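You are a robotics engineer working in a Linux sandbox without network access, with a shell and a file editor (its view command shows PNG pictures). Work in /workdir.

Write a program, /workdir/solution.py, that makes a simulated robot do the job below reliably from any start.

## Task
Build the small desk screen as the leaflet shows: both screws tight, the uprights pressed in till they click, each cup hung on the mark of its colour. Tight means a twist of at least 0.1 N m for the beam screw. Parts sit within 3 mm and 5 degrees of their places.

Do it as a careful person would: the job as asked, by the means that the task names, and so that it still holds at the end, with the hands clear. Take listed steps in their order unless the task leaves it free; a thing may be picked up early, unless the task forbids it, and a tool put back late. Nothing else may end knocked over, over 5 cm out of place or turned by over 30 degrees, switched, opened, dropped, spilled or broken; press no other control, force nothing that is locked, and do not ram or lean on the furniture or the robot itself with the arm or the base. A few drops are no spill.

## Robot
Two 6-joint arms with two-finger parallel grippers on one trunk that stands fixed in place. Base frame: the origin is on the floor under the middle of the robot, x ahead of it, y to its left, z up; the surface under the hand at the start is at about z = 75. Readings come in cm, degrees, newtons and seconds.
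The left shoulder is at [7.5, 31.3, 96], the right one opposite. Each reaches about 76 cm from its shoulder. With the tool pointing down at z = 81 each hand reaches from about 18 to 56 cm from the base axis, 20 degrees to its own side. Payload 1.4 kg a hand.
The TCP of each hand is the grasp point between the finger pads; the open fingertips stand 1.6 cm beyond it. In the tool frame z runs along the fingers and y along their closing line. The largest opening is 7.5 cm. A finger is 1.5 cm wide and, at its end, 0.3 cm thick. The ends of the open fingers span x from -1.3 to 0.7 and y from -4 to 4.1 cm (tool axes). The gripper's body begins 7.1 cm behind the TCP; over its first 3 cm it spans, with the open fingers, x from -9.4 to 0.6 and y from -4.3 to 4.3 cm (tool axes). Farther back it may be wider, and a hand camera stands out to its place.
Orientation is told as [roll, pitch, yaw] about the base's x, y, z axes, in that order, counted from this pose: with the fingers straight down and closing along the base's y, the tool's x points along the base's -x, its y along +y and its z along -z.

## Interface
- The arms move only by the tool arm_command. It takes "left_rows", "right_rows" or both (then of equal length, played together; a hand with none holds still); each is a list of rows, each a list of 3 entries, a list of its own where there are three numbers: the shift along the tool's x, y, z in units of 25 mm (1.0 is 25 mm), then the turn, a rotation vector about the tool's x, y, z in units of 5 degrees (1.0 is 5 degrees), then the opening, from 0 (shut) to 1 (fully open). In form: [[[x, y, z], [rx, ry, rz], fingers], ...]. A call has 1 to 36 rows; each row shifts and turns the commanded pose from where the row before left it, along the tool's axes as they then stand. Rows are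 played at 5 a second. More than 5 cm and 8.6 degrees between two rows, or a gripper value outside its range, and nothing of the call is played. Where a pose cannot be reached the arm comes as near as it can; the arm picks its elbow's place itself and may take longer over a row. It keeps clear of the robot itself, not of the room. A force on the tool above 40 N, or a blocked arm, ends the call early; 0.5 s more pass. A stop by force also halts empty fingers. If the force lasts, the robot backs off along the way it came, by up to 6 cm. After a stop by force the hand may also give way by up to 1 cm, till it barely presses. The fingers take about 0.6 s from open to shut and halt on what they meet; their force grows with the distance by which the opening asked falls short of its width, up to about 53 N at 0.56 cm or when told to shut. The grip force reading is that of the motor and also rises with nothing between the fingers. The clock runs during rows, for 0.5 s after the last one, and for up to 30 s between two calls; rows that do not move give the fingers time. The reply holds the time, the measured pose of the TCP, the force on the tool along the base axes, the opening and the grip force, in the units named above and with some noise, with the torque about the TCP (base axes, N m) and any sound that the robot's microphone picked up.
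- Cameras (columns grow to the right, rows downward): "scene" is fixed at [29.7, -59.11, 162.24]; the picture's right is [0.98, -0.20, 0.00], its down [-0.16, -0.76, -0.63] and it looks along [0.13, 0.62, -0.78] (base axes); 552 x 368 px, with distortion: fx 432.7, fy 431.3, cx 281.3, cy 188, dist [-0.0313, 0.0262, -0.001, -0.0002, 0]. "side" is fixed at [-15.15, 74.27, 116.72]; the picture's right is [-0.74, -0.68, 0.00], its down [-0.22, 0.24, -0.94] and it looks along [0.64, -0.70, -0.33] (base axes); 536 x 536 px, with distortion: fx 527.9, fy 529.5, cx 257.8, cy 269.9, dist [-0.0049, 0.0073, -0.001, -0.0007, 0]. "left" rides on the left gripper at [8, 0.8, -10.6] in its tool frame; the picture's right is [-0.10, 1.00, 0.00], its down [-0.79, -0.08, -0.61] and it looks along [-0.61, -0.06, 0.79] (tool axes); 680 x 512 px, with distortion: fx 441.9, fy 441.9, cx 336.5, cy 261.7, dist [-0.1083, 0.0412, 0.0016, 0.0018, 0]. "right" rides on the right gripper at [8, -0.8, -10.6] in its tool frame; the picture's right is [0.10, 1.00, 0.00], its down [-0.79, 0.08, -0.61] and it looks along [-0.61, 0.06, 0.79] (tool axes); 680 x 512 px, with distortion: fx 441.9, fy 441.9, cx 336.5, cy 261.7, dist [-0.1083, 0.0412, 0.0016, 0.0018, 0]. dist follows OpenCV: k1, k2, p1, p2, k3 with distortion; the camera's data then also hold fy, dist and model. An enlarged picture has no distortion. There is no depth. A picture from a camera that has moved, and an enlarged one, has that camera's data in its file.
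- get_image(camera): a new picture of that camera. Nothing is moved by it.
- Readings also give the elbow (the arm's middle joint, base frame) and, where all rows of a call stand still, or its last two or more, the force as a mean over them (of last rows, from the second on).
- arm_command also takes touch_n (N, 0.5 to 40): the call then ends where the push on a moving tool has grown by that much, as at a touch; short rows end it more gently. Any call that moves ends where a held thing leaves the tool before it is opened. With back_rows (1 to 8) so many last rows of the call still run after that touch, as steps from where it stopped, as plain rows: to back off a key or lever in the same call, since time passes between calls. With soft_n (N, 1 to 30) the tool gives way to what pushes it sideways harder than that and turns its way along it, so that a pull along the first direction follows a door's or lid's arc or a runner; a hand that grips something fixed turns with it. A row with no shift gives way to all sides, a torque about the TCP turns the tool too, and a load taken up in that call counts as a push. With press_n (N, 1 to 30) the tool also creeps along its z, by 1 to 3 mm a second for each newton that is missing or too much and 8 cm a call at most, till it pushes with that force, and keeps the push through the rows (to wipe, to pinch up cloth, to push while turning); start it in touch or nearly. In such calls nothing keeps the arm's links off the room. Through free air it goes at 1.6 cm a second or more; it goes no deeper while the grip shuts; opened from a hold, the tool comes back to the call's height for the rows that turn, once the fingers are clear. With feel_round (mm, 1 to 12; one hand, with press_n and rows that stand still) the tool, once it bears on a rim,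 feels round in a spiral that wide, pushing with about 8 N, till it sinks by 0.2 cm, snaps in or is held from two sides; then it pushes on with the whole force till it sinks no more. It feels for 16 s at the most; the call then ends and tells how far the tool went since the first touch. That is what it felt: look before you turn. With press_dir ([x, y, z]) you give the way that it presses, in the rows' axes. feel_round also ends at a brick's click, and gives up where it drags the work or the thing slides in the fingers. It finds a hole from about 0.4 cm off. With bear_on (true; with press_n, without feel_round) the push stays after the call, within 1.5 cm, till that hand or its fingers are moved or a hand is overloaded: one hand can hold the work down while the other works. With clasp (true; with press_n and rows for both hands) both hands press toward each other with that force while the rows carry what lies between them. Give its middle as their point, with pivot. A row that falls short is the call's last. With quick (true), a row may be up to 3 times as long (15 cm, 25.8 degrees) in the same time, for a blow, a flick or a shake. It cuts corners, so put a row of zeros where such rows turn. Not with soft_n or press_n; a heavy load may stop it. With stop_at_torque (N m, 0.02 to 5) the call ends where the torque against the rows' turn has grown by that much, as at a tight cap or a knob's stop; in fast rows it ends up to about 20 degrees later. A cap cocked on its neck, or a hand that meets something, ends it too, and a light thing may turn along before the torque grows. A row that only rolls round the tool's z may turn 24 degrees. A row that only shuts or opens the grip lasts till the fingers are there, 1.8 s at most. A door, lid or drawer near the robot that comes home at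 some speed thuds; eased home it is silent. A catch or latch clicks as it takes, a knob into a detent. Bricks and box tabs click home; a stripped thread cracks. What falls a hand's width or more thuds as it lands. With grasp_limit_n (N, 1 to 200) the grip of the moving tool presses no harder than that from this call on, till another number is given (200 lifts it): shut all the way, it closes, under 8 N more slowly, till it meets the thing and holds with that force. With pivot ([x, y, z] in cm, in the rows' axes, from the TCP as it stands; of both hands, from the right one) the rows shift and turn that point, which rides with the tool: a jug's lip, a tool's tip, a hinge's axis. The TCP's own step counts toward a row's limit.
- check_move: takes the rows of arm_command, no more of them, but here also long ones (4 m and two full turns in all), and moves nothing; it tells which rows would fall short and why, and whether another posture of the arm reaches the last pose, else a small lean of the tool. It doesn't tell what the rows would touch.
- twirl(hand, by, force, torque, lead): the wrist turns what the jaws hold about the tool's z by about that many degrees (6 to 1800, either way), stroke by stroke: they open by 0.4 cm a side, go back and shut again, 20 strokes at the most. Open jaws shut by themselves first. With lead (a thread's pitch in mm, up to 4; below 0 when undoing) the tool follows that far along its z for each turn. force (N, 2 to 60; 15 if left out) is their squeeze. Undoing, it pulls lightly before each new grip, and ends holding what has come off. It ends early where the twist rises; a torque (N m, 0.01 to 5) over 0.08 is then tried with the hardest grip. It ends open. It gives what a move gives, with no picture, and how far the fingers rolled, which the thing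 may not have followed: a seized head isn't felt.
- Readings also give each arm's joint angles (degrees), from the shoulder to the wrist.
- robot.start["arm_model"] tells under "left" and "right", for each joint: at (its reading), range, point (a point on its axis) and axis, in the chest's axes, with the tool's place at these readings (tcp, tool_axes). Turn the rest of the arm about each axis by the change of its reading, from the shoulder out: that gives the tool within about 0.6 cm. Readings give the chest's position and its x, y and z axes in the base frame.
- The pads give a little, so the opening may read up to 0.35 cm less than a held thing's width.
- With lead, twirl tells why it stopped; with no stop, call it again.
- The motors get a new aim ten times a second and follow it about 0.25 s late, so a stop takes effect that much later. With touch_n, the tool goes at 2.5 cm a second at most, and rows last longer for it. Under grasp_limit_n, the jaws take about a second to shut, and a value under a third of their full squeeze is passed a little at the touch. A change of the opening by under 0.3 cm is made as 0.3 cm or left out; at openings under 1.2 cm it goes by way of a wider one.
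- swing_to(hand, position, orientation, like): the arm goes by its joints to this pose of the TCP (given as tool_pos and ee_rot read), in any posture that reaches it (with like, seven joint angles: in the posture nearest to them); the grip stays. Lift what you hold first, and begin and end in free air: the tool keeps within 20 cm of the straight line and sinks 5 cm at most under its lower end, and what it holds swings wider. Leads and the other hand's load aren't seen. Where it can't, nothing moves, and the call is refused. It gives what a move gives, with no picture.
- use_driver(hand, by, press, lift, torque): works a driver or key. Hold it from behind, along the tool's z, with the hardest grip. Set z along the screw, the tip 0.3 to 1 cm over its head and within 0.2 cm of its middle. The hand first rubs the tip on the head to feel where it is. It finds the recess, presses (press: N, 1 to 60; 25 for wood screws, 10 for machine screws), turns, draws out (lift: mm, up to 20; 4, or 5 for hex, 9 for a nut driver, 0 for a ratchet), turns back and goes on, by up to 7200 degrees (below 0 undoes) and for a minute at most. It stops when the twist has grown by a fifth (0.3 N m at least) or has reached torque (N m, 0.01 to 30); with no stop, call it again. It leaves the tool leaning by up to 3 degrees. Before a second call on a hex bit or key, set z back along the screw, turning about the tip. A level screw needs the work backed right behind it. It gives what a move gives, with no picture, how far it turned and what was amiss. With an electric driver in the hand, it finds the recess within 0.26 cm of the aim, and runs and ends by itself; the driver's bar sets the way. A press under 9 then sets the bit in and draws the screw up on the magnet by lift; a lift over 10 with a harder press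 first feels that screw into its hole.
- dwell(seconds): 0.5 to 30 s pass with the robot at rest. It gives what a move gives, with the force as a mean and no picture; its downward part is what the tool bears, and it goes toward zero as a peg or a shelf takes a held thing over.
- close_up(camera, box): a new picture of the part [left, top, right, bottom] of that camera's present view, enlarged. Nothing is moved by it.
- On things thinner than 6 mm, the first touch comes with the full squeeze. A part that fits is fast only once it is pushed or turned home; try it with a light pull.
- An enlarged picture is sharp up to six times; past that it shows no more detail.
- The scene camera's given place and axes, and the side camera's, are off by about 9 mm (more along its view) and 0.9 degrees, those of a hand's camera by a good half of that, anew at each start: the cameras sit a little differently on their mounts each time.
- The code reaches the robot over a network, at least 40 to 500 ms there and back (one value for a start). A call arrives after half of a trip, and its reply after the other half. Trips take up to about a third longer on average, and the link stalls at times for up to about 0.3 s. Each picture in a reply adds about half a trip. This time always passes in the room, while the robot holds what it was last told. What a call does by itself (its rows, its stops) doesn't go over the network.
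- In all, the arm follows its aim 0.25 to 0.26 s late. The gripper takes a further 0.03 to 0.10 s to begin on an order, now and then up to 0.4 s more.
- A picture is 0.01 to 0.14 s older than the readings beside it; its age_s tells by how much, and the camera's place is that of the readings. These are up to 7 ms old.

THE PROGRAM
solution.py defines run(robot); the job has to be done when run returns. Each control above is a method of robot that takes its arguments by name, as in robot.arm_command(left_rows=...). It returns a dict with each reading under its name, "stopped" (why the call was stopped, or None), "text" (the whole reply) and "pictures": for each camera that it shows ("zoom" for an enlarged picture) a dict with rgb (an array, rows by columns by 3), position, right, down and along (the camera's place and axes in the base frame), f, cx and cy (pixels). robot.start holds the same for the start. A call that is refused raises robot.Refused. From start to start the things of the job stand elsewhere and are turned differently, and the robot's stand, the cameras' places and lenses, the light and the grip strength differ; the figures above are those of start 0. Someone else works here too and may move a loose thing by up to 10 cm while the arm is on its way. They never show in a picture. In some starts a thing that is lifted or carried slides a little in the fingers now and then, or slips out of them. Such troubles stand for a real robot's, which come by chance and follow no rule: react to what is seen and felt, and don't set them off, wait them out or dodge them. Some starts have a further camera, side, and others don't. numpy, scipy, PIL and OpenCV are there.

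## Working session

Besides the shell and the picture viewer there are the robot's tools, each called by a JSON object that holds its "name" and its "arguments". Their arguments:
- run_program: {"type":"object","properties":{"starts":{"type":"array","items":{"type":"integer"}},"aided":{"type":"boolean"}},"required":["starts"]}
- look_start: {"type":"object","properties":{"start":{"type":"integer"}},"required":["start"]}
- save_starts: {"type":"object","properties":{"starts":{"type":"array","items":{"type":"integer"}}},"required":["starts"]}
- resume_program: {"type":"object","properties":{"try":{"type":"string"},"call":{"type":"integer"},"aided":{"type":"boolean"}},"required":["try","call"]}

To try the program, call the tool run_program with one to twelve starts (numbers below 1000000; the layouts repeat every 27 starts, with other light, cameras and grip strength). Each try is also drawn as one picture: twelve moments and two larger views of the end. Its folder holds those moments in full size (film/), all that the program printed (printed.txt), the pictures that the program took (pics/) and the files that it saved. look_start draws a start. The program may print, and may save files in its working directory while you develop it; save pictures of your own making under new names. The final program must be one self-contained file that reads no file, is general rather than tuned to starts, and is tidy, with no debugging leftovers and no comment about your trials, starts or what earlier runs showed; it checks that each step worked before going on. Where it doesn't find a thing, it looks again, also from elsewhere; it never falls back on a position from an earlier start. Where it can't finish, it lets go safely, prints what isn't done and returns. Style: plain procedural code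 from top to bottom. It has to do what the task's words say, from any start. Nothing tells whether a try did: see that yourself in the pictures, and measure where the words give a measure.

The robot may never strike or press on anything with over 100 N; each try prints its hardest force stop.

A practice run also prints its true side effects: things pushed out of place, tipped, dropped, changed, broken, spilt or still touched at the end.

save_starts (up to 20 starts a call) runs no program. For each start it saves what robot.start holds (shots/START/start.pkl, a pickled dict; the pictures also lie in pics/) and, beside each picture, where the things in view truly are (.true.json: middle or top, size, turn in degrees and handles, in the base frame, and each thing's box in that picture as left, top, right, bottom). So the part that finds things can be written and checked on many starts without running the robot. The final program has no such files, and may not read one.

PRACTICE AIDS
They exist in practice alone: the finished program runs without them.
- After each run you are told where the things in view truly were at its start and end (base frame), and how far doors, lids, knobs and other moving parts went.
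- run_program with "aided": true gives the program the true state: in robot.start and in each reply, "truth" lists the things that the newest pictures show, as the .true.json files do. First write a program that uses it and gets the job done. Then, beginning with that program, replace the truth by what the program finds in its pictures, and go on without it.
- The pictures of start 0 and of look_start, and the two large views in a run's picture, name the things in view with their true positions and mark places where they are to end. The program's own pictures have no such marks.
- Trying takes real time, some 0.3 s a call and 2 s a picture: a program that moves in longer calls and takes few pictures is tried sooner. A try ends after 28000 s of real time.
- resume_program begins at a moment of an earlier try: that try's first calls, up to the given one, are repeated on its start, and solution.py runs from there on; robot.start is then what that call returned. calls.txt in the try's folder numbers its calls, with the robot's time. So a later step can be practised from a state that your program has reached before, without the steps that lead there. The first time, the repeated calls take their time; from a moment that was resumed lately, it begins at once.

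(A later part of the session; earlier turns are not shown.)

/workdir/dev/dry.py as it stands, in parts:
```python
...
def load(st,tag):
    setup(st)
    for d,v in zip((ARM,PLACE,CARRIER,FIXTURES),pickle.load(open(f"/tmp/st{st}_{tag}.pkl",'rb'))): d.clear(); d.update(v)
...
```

View /tmp/g.png

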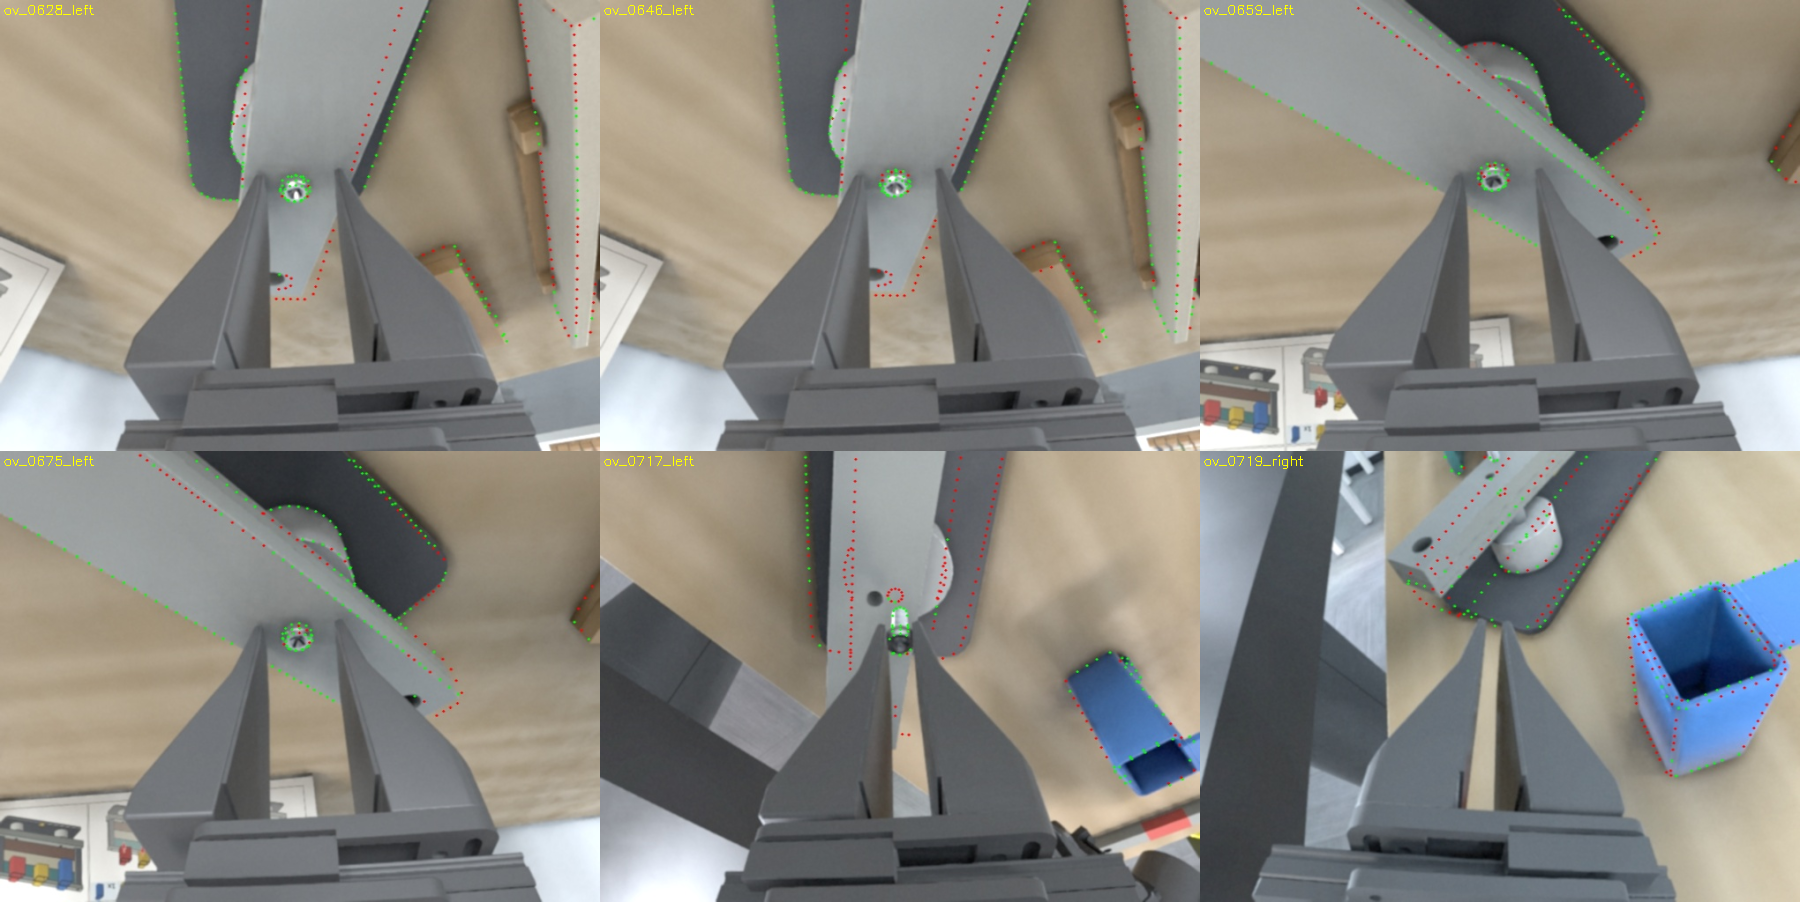

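```bash
cd /workdir/dev; ./mg 037_start11 4 450 497 509 514 530 548 561 579 595; grep "follow left beam\|STROKE\|follow left foot" ../runs/037_start11/trace.txt | awk '/STROKE/{s=1} {a[NR]=$0} END{for(i=1;i<=NR;i++) if(a[i]~/STROKE/){print a[i-2]; print a[i-1]; print a[i]}}' | cut -c1-150 | head -36
```

```text
   follow left foot 613 0.98 2.14 [-0.03 0.01 -0.03 -0.10 0.13 0.03] 
   follow left beam 233 0.97 0.40 [0.01 0.01 -0.00 -0.00 0.01 0.00] 
STROKE h 0.48 ((80.80 -36.00)) w 0.94 [0.05 0.09 0.00] head [0.27 0.03 1.67]
   follow left foot 603 0.75 2.92 [-0.05 0.01 -0.05 -0.12 0.07 -0.08] 
   follow left beam 208 0.46 3.96 [-0.00 -0.04 0.00 -0.00 -0.01 0.06] REJECT
STROKE h 0.42 ((80.80 147.00)) w 0.94 [0.06 0.06 0.02] head [0.17 0.02 1.79]
   follow left foot 602 0.75 2.15 [-0.10 0.03 -0.03 -0.01 0.16 0.01] 
   follow left beam 209 0.44 3.03 [0.00 -0.03 0.00 0.00 0.00 0.05] REJECT
STROKE h 0.37 ((80.70 -23.00)) w 0.95 [0.07 0.05 0.03] head [0.11 0.02 1.80]
   follow left foot 609 0.74 3.28 [-0.15 0.00 -0.04 -0.03 0.19 0.11] 
   follow left beam 225 0.49 2.73 [0.00 -0.03 0.00 0.00 0.00 0.04] REJECT
STROKE h 0.32 ((80.70 175.00)) w 0.94 [0.07 0.02 0.04] head [0.23 0.04 1.78]
   follow left foot 583 0.75 0.33 [-0.05 -0.03 -0.01 -0.04 0.02 0.07] 
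   follow left beam 201 0.44 3.04 [-0.01 -0.03 0.00 0.00 0.00 0.06] REJECT
STROKE h 0.28 ((80.70 3.00)) w 0.94 [0.05 0.01 0.09] head [0.13 0.04 1.85]
   follow left foot 598 0.78 1.67 [-0.12 -0.05 -0.03 -0.08 0.08 0.09] 
   follow left beam 212 0.49 0.83 [-0.01 -0.02 0.01 0.00 0.00 0.02] REJECT
STROKE h 0.23 ((80.60 -167.00)) w 0.94 [0.11 0.08 0.04] head [0.22 0.04 1.83]
   follow left foot 586 0.75 1.43 [-0.09 -0.02 -0.03 -0.03 0.13 -0.00] 
   follow left beam 203 0.40 1.79 [-0.01 -0.03 0.01 0.00 0.01 0.04] REJECT
STROKE h 0.18 ((80.60 26.00)) w 0.95 [0.04 0.06 0.04] head [0.33 0.06 1.78]
   follow left foot 577 0.75 0.56 [-0.02 -0.03 -0.01 -0.06 0.08 -0.03] 
   follow left beam 200 0.44 1.19 [0.01 -0.02 -0.00 0.00 -0.00 0.04] REJECT
STROKE h 0.13 ((80.50 -135.00)) w 0.90 [0.05 0.07 0.05] head [0.28 0.06 1.84]
   follow left foot 587 0.74 0.17 [0.01 -0.00 -0.01 -0.05 -0.01 -0.01] 
   follow left beam 204 0.32 1.46 [0.01 -0.02 0.00 0.00 0.00 0.04] REJECT
STROKE h 0.08 ((80.50 152.00)) w 0.92 [0.20 0.30 0.21] head [0.11 0.08 1.80]
   follow left foot 650 0.83 1.25 [0.05 -0.23 -0.03 -0.10 -0.10 -1.50] 
   follow left beam 353 0.73 0.16 [-0.00 0.00 -0.00 -0.03 -0.05 -0.02] 
STROKE h 0.07 ((80.50 146.00)) w 0.90 [0.25 0.19 0.10] head [0.20 0.11 1.84]
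   follow left foot 646 0.85 1.69 [0.09 -0.07 -0.02 -0.12 -0.14 0.00] 
   follow left beam 345 0.78 0.19 [-0.00 -0.00 -0.00 -0.02 -0.03 0.01] 
STROKE h 0.06 ((80.50 140.00)) w 0.92 [0.22 0.15 0.14] head [0.32 0.09 1.87]
```

View /tmp/g.png

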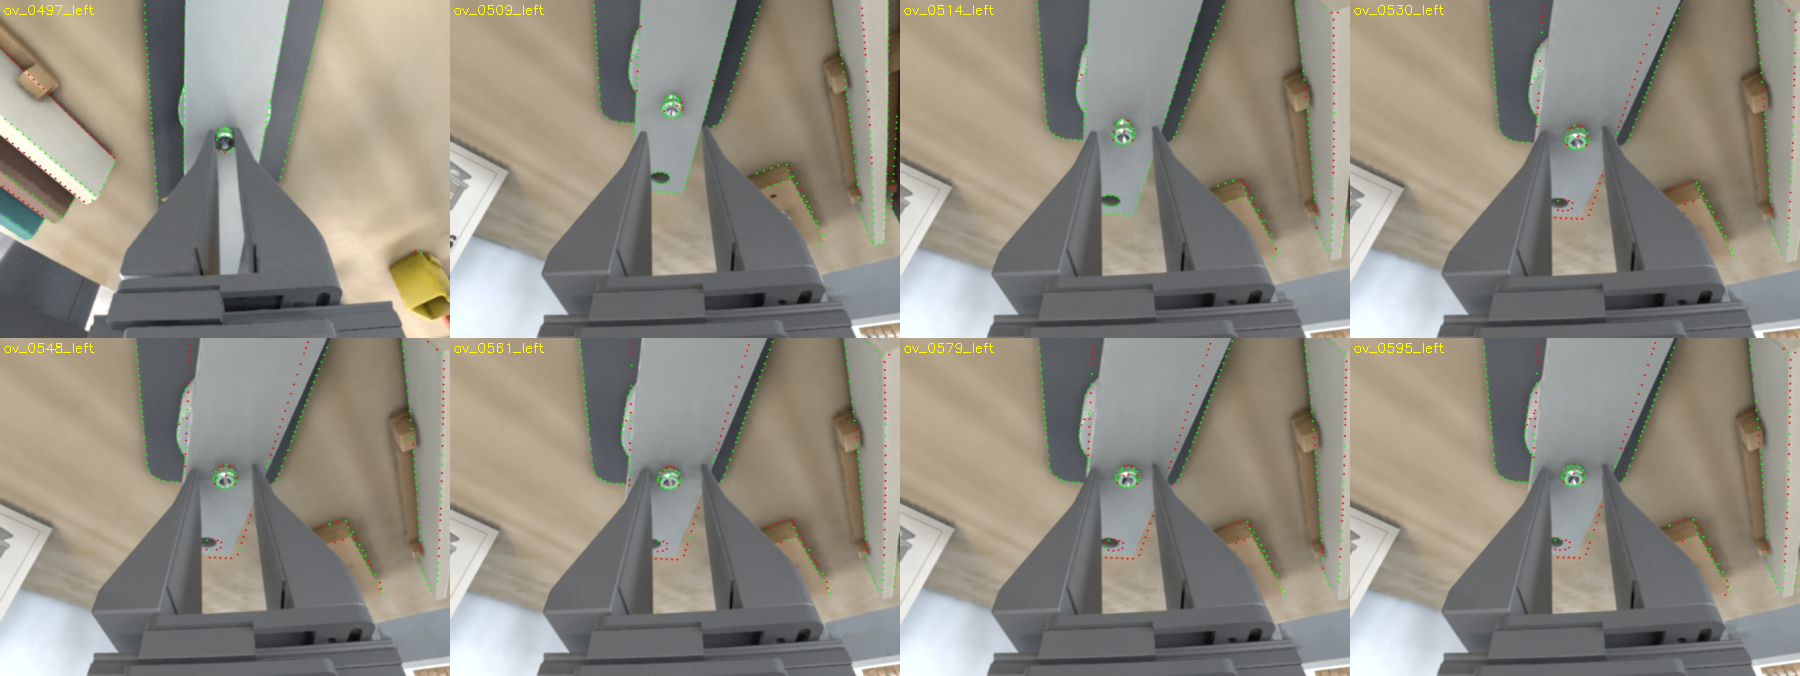

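```bash
cd /workdir/runs; for d in 037_start*/ 036_start*/; do echo $d $(grep -A400 "CHECKPOINT in_screw" $d/trace.txt | awk '/CHECKPOINT in_screw/{n=0} /STROKE/{n++; if(n<=2){sub(/.*head/,""); print}}' | head -4 | tr '\n' ' '); done; awk '/CHECKPOINT in_screw 1/{p=1} p&&/STROKE/{n++} p&&n<2' 037_start11/trace.txt | cut -c1-170
```

```text
037_start11/ [0.27 0.03 1.67] [0.17 0.02 1.79]
037_start13/
037_start14/ [0.04 0.06 1.77] [0.04 0.07 1.74] [0.08 0.01 1.63] [0.00 0.04 1.68]
037_start15/ [0.25 -0.08 1.71] [0.31 -0.07 1.68] [0.22 0.09 1.61] [0.21 0.04 1.64]
037_start16/ [0.08 0.05 1.65] [0.03 0.08 1.69] [0.15 0.04 1.67] [0.21 0.02 1.66]
037_start17/ [0.14 0.11 1.66] [0.10 -0.04 1.67] [0.18 0.02 1.65] [0.18 0.03 1.63]
037_start18/ [0.27 -0.01 1.62] [0.17 0.02 1.67] [0.11 -0.05 1.69] [0.29 -0.03 1.67]
037_start19/ [0.22 0.08 1.57] [0.15 0.08 1.60] [0.27 0.01 1.59] [0.28 0.00 1.58]
037_start29/ [0.18 -0.00 1.64] [0.20 0.02 1.64] [0.15 0.01 1.68] [0.20 0.00 1.68]
037_start32/ [0.15 0.04 1.67] [0.18 0.12 1.66] [0.16 -0.12 1.71] [0.13 -0.00 1.70]
037_start4/ [0.15 0.03 1.66] [0.11 0.11 1.66] [0.15 -0.10 1.70] [0.06 -0.09 1.73]
037_start7/ [0.12 0.11 1.65] [-0.04 0.09 1.69] [0.14 -0.07 1.66] [0.16 -0.02 1.64]
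036_start1/ [0.16 -0.01 1.74] [0.18 0.07 1.71] [0.19 -0.05 1.75] [0.19 -0.05 1.69]
036_start10/ [0.24 0.11 1.64] [0.16 0.13 1.66] [0.34 -0.17 1.66] [0.31 -0.14 1.69]
036_start11/ [0.18 -0.07 1.73] [0.13 -0.07 1.74] [0.32 -0.11 1.70] [0.23 -0.09 1.72]
036_start12/ [0.19 -0.04 1.65] [0.07 0.03 1.65] [0.28 -0.02 1.67] [0.22 0.00 1.69]
036_start2/ [0.11 0.10 1.65] [0.09 0.12 1.68] [0.19 -0.06 1.65] [0.21 -0.03 1.68]
036_start3/ [0.08 0.03 1.64] [0.13 0.01 1.66] [0.20 -0.05 1.64] [0.20 -0.03 1.69]
036_start4/ [0.37 0.27 2.25] [0.31 0.15 2.01]
036_start5/ [0.09 0.03 1.63] [0.13 -0.19 2.01] [0.14 -0.06 1.70] [0.05 -0.02 1.74]
036_start6/ [0.10 -0.04 1.61] [-0.02 -0.07 1.63] [0.08 0.05 1.62] [0.19 0.04 1.60]
036_start7/ [0.19 -0.06 1.68] [0.05 0.04 1.68] [0.09 -0.08 1.72] [0.11 -0.04 1.71]
036_start8/ [0.18 0.23 1.65] [0.17 0.24 1.64] [0.38 0.12 1.65] [0.31 0.09 1.70]
036_start9/ [0.18 -0.04 1.62] [0.10 -0.04 1.64] [0.06 0.08 1.64] [0.09 0.10 1.64]
CHECKPOINT in_screw 1 call 505 t 734.00 cpu 69.77
  travel left [-27.74 47.89 64.26 67.41 13.85 84.00] corners 3
  track left 31 miss [0.02 -0.50 0.56 -0.40 -0.16 -0.20]
   follow left foot 631 0.95 3.61 [0.06 0.06 -0.03 -0.13 0.01 -0.13] 
   follow left beam 255 0.98 0.71 [0.01 0.01 -0.00 -0.01 -0.00 -0.03] 
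   follow left screw 1 187 0.93 1.35 [-0.01 0.04 0.00 -0.07 -0.03 -0.01] 
  SHOW 509 left 2 t 745.10
  track left 7 miss [-0.06 -0.65 0.47 -0.19 -0.15 -0.11]
  track left 2 miss [-0.02 -0.09 0.08 -0.06 -0.01 -0.10]
   follow left foot 613 0.98 2.14 [-0.03 0.01 -0.03 -0.10 0.13 0.03] 
   follow left beam 233 0.97 0.40 [0.01 0.01 -0.00 -0.00 0.01 0.00] 
   follow left screw 1 191 0.95 0.24 [-0.00 0.01 -0.00 -0.04 -0.03 -0.00] 
  SHOW 514 left 2 t 750.80
   settle left [0.07 0.05 -0.62 0.25 0.26 0.15]
    pulse left [0.00 0.45 0.00 -0.45 0.34 0.15] got [-0.05 0.44 -0.04 -0.84 0.33 0.11] thr [0.85 1.28 1.00 1.09 0.95 0.81]
   settle left [-0.22 0.13 -0.33 0.28 0.78 0.11]
    pulse left [0.00 0.42 0.00 0.39 0.02 -0.25] got [-0.11 0.24 0.04 0.55 0.05 -0.09] thr [0.85 1.36 1.00 1.03 0.91 0.88]
   settle left [0.01 -0.01 -0.14 -0.09 0.20 0.11]
    pulse left [0.00 0.18 0.00 -0.21 -0.00 0.11] got [-0.02 0.01 0.09 -0.71 -0.05 0.29] thr [0.85 1.45 1.00 0.87 0.90 0.64]
   settle left [-0.21 0.11 -0.09 0.18 0.70 -0.08]
    pulse left [0.00 0.12 0.00 0.45 -0.00 -0.28] got [0.03 -0.01 0.00 0.44 -0.01 -0.30] thr [0.85 1.53 1.00 1.05 0.90 0.85]
   settle left [-0.06 0.03 -0.09 -0.01 0.37 0.02]
  track left 8 miss [0.06 0.07 0.14 -0.20 -0.14 -0.00]
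  track left 8 miss [0.05 0.04 0.02 0.03 -0.04 0.22]
  track left 9 miss [-0.04 -0.02 -0.19 0.18 0.02 0.40]
STROKE h 0.48 ((80.80 -36.00)) w 0.94 [0.05 0.09 0.00] head [0.27 0.03 1.67]
  track left 22 miss [-0.01 -0.00 0.01 -0.41 -0.24 -0.51]
   follow left foot 603 0.75 2.92 [-0.05 0.01 -0.05 -0.12 0.07 -0.08] 
   follow left beam 208 0.46 3.96 [-0.00 -0.04 0.00 -0.00 -0.01 0.06] REJECT
   follow left screw 1 191 0.96 1.14 [-0.00 0.03 -0.01 0.00 -0.02 -0.02] 
  SHOW 530 left 2 t 775.70
   settle left [-0.11 0.11 -0.18 0.16 0.56 0.51]
    pulse left [0.00 0.30 0.00 0.18 0.18 -0.23] got [0.03 0.10 0.03 0.05 0.11 -0.19] thr [0.85 1.62 1.00 1.20 0.98 0.88]
   settle left [-0.09 0.07 -0.16 0.06 0.53 0.51]
    pulse left [0.00 0.20 0.00 0.14 0.06 -0.02] got [-0.04 -0.00 0.00 0.00 0.09 0.02] thr [0.85 1.70 1.00 1.36 0.95 0.93]
   settle left [-0.11 0.05 -0.16 -0.03 0.57 0.51]
    pulse left [0.00 0.20 0.00 0.14 -0.25 -0.04] got [-0.02 0.01 -0.00 -0.01 -0.08 -0.03] thr [0.85 1.70 1.00 1.51 1.02 0.94]
   settle left [-0.10 0.04 -0.15 -0.04 0.56 0.51]
    pulse left [0.00 0.19 0.00 0.15 -0.17 -0.01] got [-0.10 -0.03 0.06 -0.02 -0.01 0.04] thr [0.85 1.70 1.00 1.66 1.13 1.00]
   settle left [-0.09 0.03 -0.13 -0.05 0.53 0.51]
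    pulse left [0.00 0.20 0.00 0.14 -0.17 -0.00] got [-0.04 -0.00 0.00 0.00 -0.00 -0.02] thr [0.85 1.70 1.00 1.70 1.25 1.00]
   settle left [-0.09 0.03 -0.13 -0.05 0.53 0.51]
    pulse left [0.00 0.20 0.00 0.14 -0.16 -0.00] got [0.01 0.03 -0.06 0.03 0.00 -0.01] thr [0.85 1.70 1.00 1.70 1.36 1.00]
   settle left [-0.09 0.03 -0.13 -0.05 0.53 0.51]
  track left 8 miss [0.07 0.13 0.02 0.08 -0.07 0.30]
  track left 9 miss [0.09 0.02 0.02 0.07 0.16 -0.10]
  track left 8 miss [0.03 -0.07 -0.11 0.10 0.10 0.13]
```

```bash
cd /workdir/runs; python3 - <<'E'
import pickle,numpy as np
np.set_printoptions(precision=2,suppress=True,linewidth=200)
v,log=pickle.load(open('037_start11/log.pkl','rb'))
for n,name,k,r,aim in log:
    if 510<=n<=531 and name in('arm_command','swing_to'): print(n,name,r['time'],r['left_tool_pos'],r['left_ft_force'],r['left_ft_torque'],r['left_opening'],r['left_finger_force'],r['left_joint angles'])
E
```

```text
511 arm_command 748.5 [46.81, 8.14, 83.56] [-1.8, 0.5, 0.0] [-0.04, 0.03, -0.03] 2.64 0.1 [27.8, 48.5, 0.0, 67.5, 63.2, 103.7, 83.9]
512 arm_command 750.0 [46.8, 8.12, 83.59] [2.1, -1.1, 0.0] [0.0, 0.06, -0.02] 2.64 0.1 [27.8, 48.4, 0.0, 67.6, 63.2, 103.7, 83.9]
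513 swing_to 750.8 [46.8, 8.11, 83.59] [0.7, -0.7, 0.2] [0.01, 0.02, -0.01] 2.64 0.0 [27.8, 48.4, 0.0, 67.6, 63.2, 103.7, 83.9]
516 arm_command 752.6 [47.08, 8.03, 83.26] [0.3, -0.3, -0.7] [-0.01, -0.02, -0.01] 2.64 0.1 [27.9, 48.8, 0.0, 67.5, 62.3, 104.0, 84.0]
517 arm_command 753.5 [46.77, 8.11, 83.06] [2.8, -1.3, 0.7] [0.03, 0.02, 0.0] 2.64 0.0 [28.0, 49.1, 0.0, 67.6, 62.9, 104.1, 83.9]
518 arm_command 754.5 [47.0, 7.95, 83.01] [2.2, -1.5, 0.3] [-0.03, -0.03, -0.01] 2.64 0.1 [28.0, 49.1, 0.0, 67.7, 62.2, 104.0, 84.2]
519 arm_command 755.5 [46.83, 8.07, 83.02] [3.0, -2.8, 0.0] [0.02, 0.03, -0.03] 2.64 0.0 [28.0, 49.1, 0.0, 67.7, 62.6, 104.0, 83.9]
520 arm_command 756.4 [46.85, 8.05, 82.93] [-0.4, 1.1, 1.5] [-0.01, 0.02, -0.04] 2.64 0.1 [28.0, 49.2, 0.0, 67.7, 62.4, 104.0, 84.0]
521 arm_command 757.6 [46.82, 8.06, 82.92] [-1.8, 1.8, 3.0] [-0.06, 0.0, 0.01] 0.94 52.9 [28.0, 49.2, 0.0, 67.7, 62.4, 104.1, 84.0]
522 arm_command 760.4 [46.94, 8.19, 82.93] [0.2, -0.3, 1.1] [0.04, -0.06, 0.05] 0.94 53.3 [28.0, 49.3, 0.0, 67.9, 54.1, 96.8, 28.0]
523 arm_command 763.2 [47.07, 8.3, 82.89] [-0.9, 0.2, 3.0] [0.1, -0.06, 0.09] 0.94 53.2 [27.9, 49.3, 0.0, 67.9, 53.9, 83.1, -27.8]
524 arm_command 766.2 [47.1, 8.25, 82.86] [-0.2, 0.1, 3.5] [0.07, 0.06, 0.0] 0.94 53.0 [27.9, 49.3, 0.0, 67.7, 62.0, 75.4, -83.6]
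525 arm_command 767.3 [47.27, 8.35, 83.13] [1.2, -1.1, 0.7] [0.07, 0.07, 0.03] 0.94 53.0 [27.9, 49.0, 0.0, 67.5, 62.2, 75.8, -83.8]
526 arm_command 768.5 [47.27, 8.35, 83.14] [0.3, -0.8, -0.6] [0.05, 0.06, -0.01] 2.64 0.0 [27.9, 49.0, 0.0, 67.5, 62.2, 75.8, -83.8]
527 swing_to 769.3 [47.28, 8.37, 83.15] [2.5, -0.7, 0.6] [-0.05, 0.03, 0.0] 2.64 0.0 [27.9, 49.0, 0.0, 67.5, 62.2, 75.8, -83.8]
528 arm_command 774.9 [47.03, 8.06, 83.15] [-0.7, 1.3, -0.3] [-0.02, -0.01, -0.01] 2.64 0.1 [27.9, 49.0, 0.0, 67.5, 62.3, 104.0, 83.5]
529 swing_to 775.7 [47.04, 8.08, 83.16] [-1.7, 1.6, -0.8] [0.01, 0.0, -0.02] 2.64 0.1 [27.8, 49.0, 0.0, 67.5, 62.4, 104.0, 83.6]
```

```bash
cd /workdir/dev; awk '/===== pen/{p=1} p' ../runs/037_start7/trace.txt | grep -v "follow\|SHOW\|likely\|discover" | sed 's/ sd .*//' | cut -c1-175 | head -120; grep -n "def joints_for" -A28 kin.py; grep -n "LOWEST\|HIGHEST" kin.py | head -3
```

```text
===== pen
  grasp left pen appeal -291.45 -127.48 8.00 at [0.00 -1.34 7.20] lean 50.00 4.60
  grasp right pen appeal 5.00 8.00 8.00 at [0.00 -3.21 8.20] lean 40.00 0.28
  travel left [35.00 0.00 105.00 65.00 0.00 0.00] corners 2
  track left 19 miss [-0.17 -0.10 -0.10 -0.10 -0.29 0.48]
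  travel right [3.10 9.27 121.40 42.87 38.42 91.39] corners 3
  track right 23 miss [-0.03 -0.01 -0.41 0.35 -0.30 -0.31]
  is there pen 0.84
  track right 5 miss [-0.15 -0.26 0.18 0.18 -0.27 -0.11]
  is there pen 0.82
  track right 4 miss [0.02 -0.32 0.17 0.05 -0.14 -0.02]
   settle right [0.12 -0.09 0.16 -0.01 -0.11 0.10]
    pulse right [0.00 0.42 0.00 -0.43 0.27 0.10] got [0.00 0.10 -0.05 -0.84 0.00 0.00] thr [0.96 0.96 1.00 1.07 0.73 0.87]
   settle right [0.09 0.22 0.12 -0.56 -0.11 0.57]
    pulse right [0.35 0.00 0.00 0.45 -0.45 -0.36] got [0.63 0.04 0.02 0.30 -0.38 -0.61] thr [0.73 1.56 1.00 0.76 0.91 0.82]
   settle right [0.23 0.00 -0.07 0.07 -0.48 0.44]
    pulse right [0.00 0.00 0.00 -0.10 -0.45 -0.14] got [0.07 0.01 -0.03 -0.03 -0.22 -0.20] thr [0.96 1.56 1.00 1.18 1.02 0.75]
   settle right [0.19 -0.02 -0.08 0.11 -0.69 0.30]
    pulse right [0.00 0.00 0.00 -0.11 -0.45 -0.10] got [-0.03 -0.05 0.03 -0.26 -0.33 -0.01] thr [0.96 1.56 1.00 0.96 1.13 0.85]
   settle right [0.10 0.06 -0.06 -0.05 -1.02 0.43]
  gripped pen 0.25 0.28 [-0.13 -0.05 0.08 -0.00 1.02 -0.49]
  track right 5 miss [0.14 0.09 0.24 -0.40 -0.05 -0.07] pen [0.00 -0.24 -0.20 -0.25 0.22 0.11]
  track right 6 miss [0.03 0.05 -0.02 -0.11 0.03 0.02] pen [0.00 -0.24 -0.21 -0.26 0.22 0.11]
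  in hand pen [0.05 -0.03 -0.05 0.04 0.88 -0.18] 0.25
  travel right [53.17 44.41 45.54 43.99 -7.03 -6.81] corners 5
  track right 52 miss [-0.15 -0.53 0.24 -0.30 -0.25 0.30] pen [0.00 -0.41 -0.28 -0.53 -0.12 0.08]
  viewpoint left [48.21 8.09 97.12] 30 [48.41 26.93 106.10] 1.99 1.00
  travel left [7.33 52.62 74.33 82.17 -76.14 76.47] corners 2
  track left 24 miss [0.15 0.19 -0.55 0.48 0.74 -0.39]
  watch right pen (0.88 0.88 0.94) [-0.10 -1.86 2.66 0.25 0.67 0.35]
  watch left pen (0.93 0.87 0.88) [-0.10 -1.87 2.66 0.18 0.87 0.37]
  track right 6 miss [0.04 -0.17 0.40 -0.19 0.04 0.01] pen [0.00 -0.41 -0.28 -0.52 -0.12 0.08]
   settle right [-0.07 0.22 -0.30 -0.03 0.02 -0.04]
    pulse right [0.00 0.45 0.00 -0.14 -0.45 0.17] got [0.09 0.04 -0.64 0.09 -0.31 0.08] thr [0.96 1.04 1.00 1.11 1.25 0.98]
   settle right [0.11 0.21 -0.67 -0.08 -0.57 -0.04]
    pulse right [0.00 0.45 0.00 0.29 -0.45 0.06] got [-0.13 0.72 -0.59 0.40 -0.11 0.05] thr [0.96 0.92 1.00 0.59 1.36 0.99]
   settle right [0.15 0.14 -0.35 -0.26 -0.11 0.03]
    pulse right [0.00 0.33 0.00 0.34 -0.37 -0.21] got [0.10 0.09 -0.17 0.13 -0.15 -0.32] thr [0.96 1.00 1.00 0.74 1.47 0.73]
   settle right [0.14 0.10 -0.35 -0.30 -0.08 0.22]
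    pulse right [0.00 0.33 0.00 0.33 -0.23 0.25] got [0.08 -0.17 0.69 -0.13 0.06 0.07] thr [0.96 1.08 1.00 0.90 1.59 1.11]
   settle right [-0.03 0.08 -0.07 -0.37 0.39 0.22]
    pulse right [-0.39 0.00 0.00 -0.00 0.45 0.16] got [-0.13 0.32 0.79 -0.13 0.49 0.00] thr [1.10 1.56 1.00 1.11 0.69 1.22]
   settle right [-0.18 0.15 0.64 -0.23 1.31 0.03]
    pulse right [0.00 -0.45 0.00 -0.45 -0.45 0.30] got [-0.14 -2.55 2.21 -1.76 0.00 0.21] thr [1.10 1.43 1.00 0.88 1.70 1.31]
   settle right [-0.23 0.06 -0.63 -0.02 -0.70 0.03]
    pulse right [0.00 0.45 0.00 -0.44 -0.42 0.14] got [-0.06 0.27 0.16 0.19 0.01 0.13] thr [1.10 1.17 1.00 1.04 1.70 1.32]
   settle right [-0.31 -0.02 -0.34 -0.16 -0.24 -0.02]
    pulse right [0.00 0.45 0.00 -0.45 -0.24 0.05] got [0.27 0.15 2.23 -1.71 -0.08 -0.01] thr [1.10 1.25 1.00 0.81 1.70 1.38]
   settle right [-0.35 -0.03 0.87 -0.25 0.49 -0.01]
    pulse right [0.00 -0.45 0.00 -0.45 0.00 0.13] got [0.01 -2.45 2.47 -1.61 0.16 0.09] thr [1.10 1.30 1.00 0.58 1.70 1.44]
   settle right [-0.57 -0.04 -0.10 -0.04 -1.00 -0.13]
    pulse right [-0.31 0.45 -0.45 -0.45 0.06 0.11] got [-0.12 0.76 0.23 -0.08 0.41 0.09] thr [1.24 1.13 1.05 0.73 0.52 1.46]
   settle right [-0.57 0.07 0.69 0.12 -0.14 -0.45]
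    pulse right [-0.23 0.04 -0.45 -0.45 -0.43 0.06] got [-0.05 -0.10 -1.41 -0.13 0.00 -0.01] thr [1.38 1.21 0.97 0.88 1.70 1.53]
   settle right [-0.08 0.14 -0.20 0.30 -1.62 -0.46]
    pulse right [-0.18 0.45 -0.22 0.12 -0.44 0.00] got [-0.11 0.01 0.23 0.04 -0.09 -0.07] thr [1.49 1.29 1.03 1.02 1.70 0.73]
   settle right [-0.14 0.13 -0.09 0.28 -1.45 -0.46]
    pulse right [-0.08 0.42 -0.37 -0.07 -0.34 0.00] got [0.11 -0.01 -0.03 -0.54 -0.07 -0.01] thr [1.64 1.38 1.08 0.66 1.70 0.73]
   settle right [0.06 0.15 -0.18 0.34 -1.94 -0.46]
    pulse right [-0.18 0.33 -0.14 0.36 -0.29 -0.00] got [-0.03 1.11 0.11 0.41 -0.15 -0.11] thr [1.70 1.25 1.13 0.94 1.70 0.73]
   settle right [-0.09 0.10 0.88 0.09 -0.53 -0.39]
  SLIPPED right pen 0.43 0.39 0.88 [-0.18 -0.02 -0.68 -0.15 1.37 0.25]
  watch right pen (0.85 0.92 0.88) [-0.06 0.01 0.10 -0.16 1.69 0.54]
  watch left pen (0.86 0.78 0.83) [-0.03 0.10 0.04 -0.14 1.86 0.45]
  track right 6 miss [-0.18 -0.11 -1.01 -0.10 0.20 -0.07] pen [0.00 -0.42 -0.28 -0.53 -0.11 0.08]
   settle right [0.37 0.15 -1.04 0.26 -1.43 -0.14]
    pulse right [0.00 0.45 0.00 0.45 -0.45 -0.06] got [-0.15 0.03 0.71 0.11 -0.03 -0.02] thr [1.70 1.34 1.13 1.09 1.70 0.78]
   settle right [0.14 -0.01 -0.62 0.17 -0.65 0.01]
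    pulse right [0.00 0.45 0.00 0.35 0.17 -0.04] got [0.05 0.42 0.72 0.50 0.14 -0.11] thr [1.70 1.36 1.13 0.87 0.56 0.70]
   settle right [-0.26 -0.04 0.29 0.07 0.97 0.09]
    pulse right [0.44 0.00 0.00 -0.45 -0.45 0.34] got [0.46 0.03 0.28 -0.49 -0.92 0.52] thr [0.70 1.30 1.13 0.60 1.53 1.36]
   settle right [-0.16 -0.07 0.33 -0.67 0.81 0.03]
    pulse right [0.00 -0.38 0.00 -0.41 0.36 -0.33] got [0.17 -0.19 0.25 -0.00 -0.01 -0.32] thr [1.70 1.39 1.13 0.75 0.67 0.72]
   settle right [-0.24 0.09 0.38 -0.63 0.94 -0.04]
    pulse right [0.00 -0.26 0.00 -0.45 -0.35 0.21] got [0.06 -0.94 1.35 -1.13 -0.27 0.30] thr [1.70 1.26 1.13 0.52 1.62 1.26]
   settle right [-0.19 0.06 0.07 -0.81 0.20 -0.03]
    pulse right [-0.45 0.00 0.00 -0.45 0.45 -0.32] got [-0.46 0.38 -0.88 0.34 0.95 -0.80] thr [1.69 1.26 1.13 0.67 0.50 0.55]
   settle right [-0.08 0.23 0.02 0.17 0.02 0.15]
    pulse right [0.00 0.00 0.00 -0.15 -0.45 0.45] got [0.03 -0.23 0.68 -0.31 -0.27 0.49] thr [1.69 1.26 1.13 0.50 1.70 1.22]
   settle right [-0.14 0.18 0.19 -0.07 0.25 -0.05]
    pulse right [0.00 0.00 0.00 -0.37 -0.45 0.17] got [0.05 0.16 -0.37 0.20 -0.08 0.01] thr [1.69 1.26 1.13 0.65 1.70 1.34]
   settle right [-0.10 0.16 0.09 -0.13 0.13 -0.01]
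    pulse right [0.00 0.00 0.00 -0.30 -0.45 0.15] got [0.01 -0.43 1.09 -0.49 0.06 0.02] thr [1.69 1.26 1.13 0.50 1.70 1.45]
   settle right [-0.23 0.14 0.30 -0.18 0.40 -0.03]
    pulse right [0.00 -0.16 0.00 -0.45 -0.45 0.18] got [-0.12 -0.10 -2.01 0.47 -0.08 0.10] thr [1.69 1.31 1.13 0.65 1.70 1.54]
   settle right [0.16 0.14 -0.89 -0.03 -1.24 -0.07]
    pulse right [0.00 0.45 0.00 0.42 -0.35 0.00] got [-0.02 0.85 0.78 0.30 -0.03 -0.01] thr [1.69 1.23 1.13 1.02 1.70 0.55]
   settle right [-0.14 0.07 0.30 -0.28 0.52 -0.02]
    pulse right [0.00 -0.31 0.00 -0.42 -0.24 0.06] got [0.02 -0.89 0.62 -0.87 -0.00 0.09] thr [1.69 1.19 1.13 0.50 1.70 1.50]
   settle right [-0.01 0.08 -0.23 -0.21 -0.45 -0.10]
    pulse right [0.00 0.35 0.00 -0.00 -0.23 -0.22] got [0.08 0.72 -1.59 0.59 -0.10 -0.21] thr [1.69 1.11 1.13 0.50 1.70 0.56]
   settle right [0.22 0.08 -0.45 -0.23 -0.83 -0.03]
    pulse right [0.00 0.40 0.00 0.45 -0.17 -0.08] got [-0.03 1.71 -2.10 1.29 -0.10 -0.08] thr [1.69 0.98 1.13 0.79 1.70 0.55]
   settle right [0.30 0.07 0.12 -0.38 0.05 0.11]
  watch right pen (0.88 0.89 0.94) [-0.19 0.06 1.45 0.26 -0.30 -0.40]
  watch left pen (0.89 0.86 0.89) [-0.17 0.06 1.46 0.27 -0.20 -0.52]
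   settle right [0.17 -0.03 0.33 -0.27 0.20 0.52]
    pulse right [0.00 -0.45 0.00 0.40 0.44 0.36] got [-0.04 -0.43 -2.72 1.00 0.62 0.70] thr [1.69 1.21 1.13 0.56 0.50 1.32]
   settle right [0.59 0.12 -1.46 0.02 -1.91 -0.20]
    pulse right [0.00 0.45 0.00 0.45 -0.45 -0.45] got [0.04 1.22 -1.10 0.88 -0.53 -0.60] thr [1.69 0.85 1.13 0.50 1.61 0.50]
   settle right [0.50 0.07 -0.91 -0.09 -1.09 0.29]
    pulse right [0.00 0.45 0.00 0.45 -0.02 -0.02] got [-0.02 1.02 -3.55 1.25 0.04 -0.09] thr [1.69 0.73 1.13 0.50 1.67 0.50]
   settle right [0.95 0.16 -1.81 0.14 -2.42 0.33]
    pulse right [-0.17 0.45 0.45 0.45 0.43 -0.05] got [-0.03 1.50 -1.13 0.96 0.38 -0.10] thr [1.70 0.60 1.17 0.50 0.56 0.50]
   settle right [0.85 0.23 -0.87 0.19 -1.11 0.29]
    pulse right [-0.16 0.05 0.45 0.45 0.10 0.23] got [-0.07 0.80 -4.70 0.70 0.21 0.19] thr [1.70 0.50 1.23 0.50 0.50 1.38]
   settle right [1.81 0.40 -2.60 0.77 -4.27 0.17]
  watch right pen (0.00 0.00 0.96) [-2.14 -0.45 4.60 -0.76 4.24 -0.16]
  watch left pen (0.88 0.81 0.00) [-2.14 -0.45 4.60 -0.75 4.24 -0.15]
  track right 9 miss [0.07 0.99 0.07 0.21 0.08 -0.05] pen [0.00 -0.41 -0.27 -0.48 -0.12 0.08]
   settle right [-0.07 0.03 0.77 -0.06 1.24 -0.02]
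    pulse right [0.00 -0.45 0.00 -0.24 -0.37 0.05] got [-0.01 -0.97 -0.39 -0.42 -0.00 0.01] thr [1.70 1.08 1.13 0.50 1.70 1.42]
   settle right [0.15 0.07 -0.33 0.14 -0.37 -0.04]
    pulse right [0.00 0.38 0.00 0.43 -0.38 0.00] got [0.04 1.70 -3.09 1.91 -0.12 0.00] thr [1.70 0.50 1.13 0.50 1.70 0.50]
   settle right [0.27 0.09 -0.31 0.10 -0.03 -0.04]
    pulse right [0.00 0.23 0.00 0.45 -0.29 -0.26] got [0.02 0.78 0.78 0.28 -0.10 -0.22] thr [1.70 0.50 1.13 0.65 1.70 0.54]
   settle right [0.02 0.05 0.88 -0.11 1.72 -0.01]
    pulse right [0.00 -0.45 0.00 -0.19 -0.18 0.00] got [-0.00 -0.88 0.53 -0.47 0.09 -0.00] thr [1.70 0.96 1.13 0.50 1.70 0.54]
   settle right [-0.01 0.05 0.38 -0.03 1.08 -0.01]
    pulse right [0.00 -0.37 0.00 -0.09 -0.26 0.00] got [-0.10 -0.73 -1.32 -0.20 0.03 -0.00] thr [1.70 0.83 1.13 0.50 1.70 0.54]
45:def joints_for(hand, T):
46-    """Joint angles that put the tool at T (any number of poses), and how far the arm is from stretched."""
47-    x, z = T[..., :3, 0], T[..., :3, 2]
48-    wrist = T[..., :3, 3] - 16.63 * z - 4.4 * x - BASE[hand]
49-    first = np.arctan2(wrist[..., 1], wrist[..., 0])
50-    out = np.stack([np.cos(first), np.sin(first), 0 * first], -1)
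51-    side = np.cross(Z, out)
52-    pitch = np.arctan2(-(z * out).sum(-1), -z[..., 2])
53-    reach, rise = (wrist * out).sum(-1) - 2 + 7.4 * np.sin(pitch), wrist[..., 2] + 7.4 * np.cos(pitch)
54-    upper, fore, span = 26.4, np.hypot(24.5, 6), np.hypot(reach, rise)
55-    bend = np.arccos(np.clip((span ** 2 - upper ** 2 - fore ** 2) / (2 * upper * fore), -1, 1))
56-    second = np.arctan2(reach, rise) - np.arctan2(fore * np.sin(bend), upper + fore * np.cos(bend))
57-    third = bend + np.arctan2(6, 24.5)
58-    fifth = np.arcsin(np.clip((z * side).sum(-1), -1, 1))
59-    axle = out * np.cos(pitch)[..., None] - Z * np.sin(pitch)[..., None]
60-    sixth = np.arctan2((np.cross(axle, x) * z).sum(-1), -(axle * x).sum(-1))
61-    angles = np.degrees(np.stack([first, second, third, pitch + np.pi - second - third, fifth, sixth], -1))
62-    return angles, upper + fore - span
63-
64-
65-def sag(hand, angles):
66-    """How far the links hang below what the motors read, by their own weight."""
67-    frames, droop = link_frames(hand, angles), np.zeros(np.shape(angles))
68-    for link, point, mass in MASSES:
69-        place = frames[link][..., :3, :] @ np.r_[point, 1]
70-        for j in range(1, min(link + 1, 5)):
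71-            lever = np.cross(Z, place - frames[j][..., :3, 3])
72-            droop[..., j] += GIVE[j] * 0.0981 * mass * (lever * frames[j][..., :3, AXES[j]]).sum(-1)
73-    return droop
9:LOWEST = np.array([-140, -80, 0, -88, -88, -118])
10:HIGHEST = np.array([140, 118, 160, 88, 88, 118])
```

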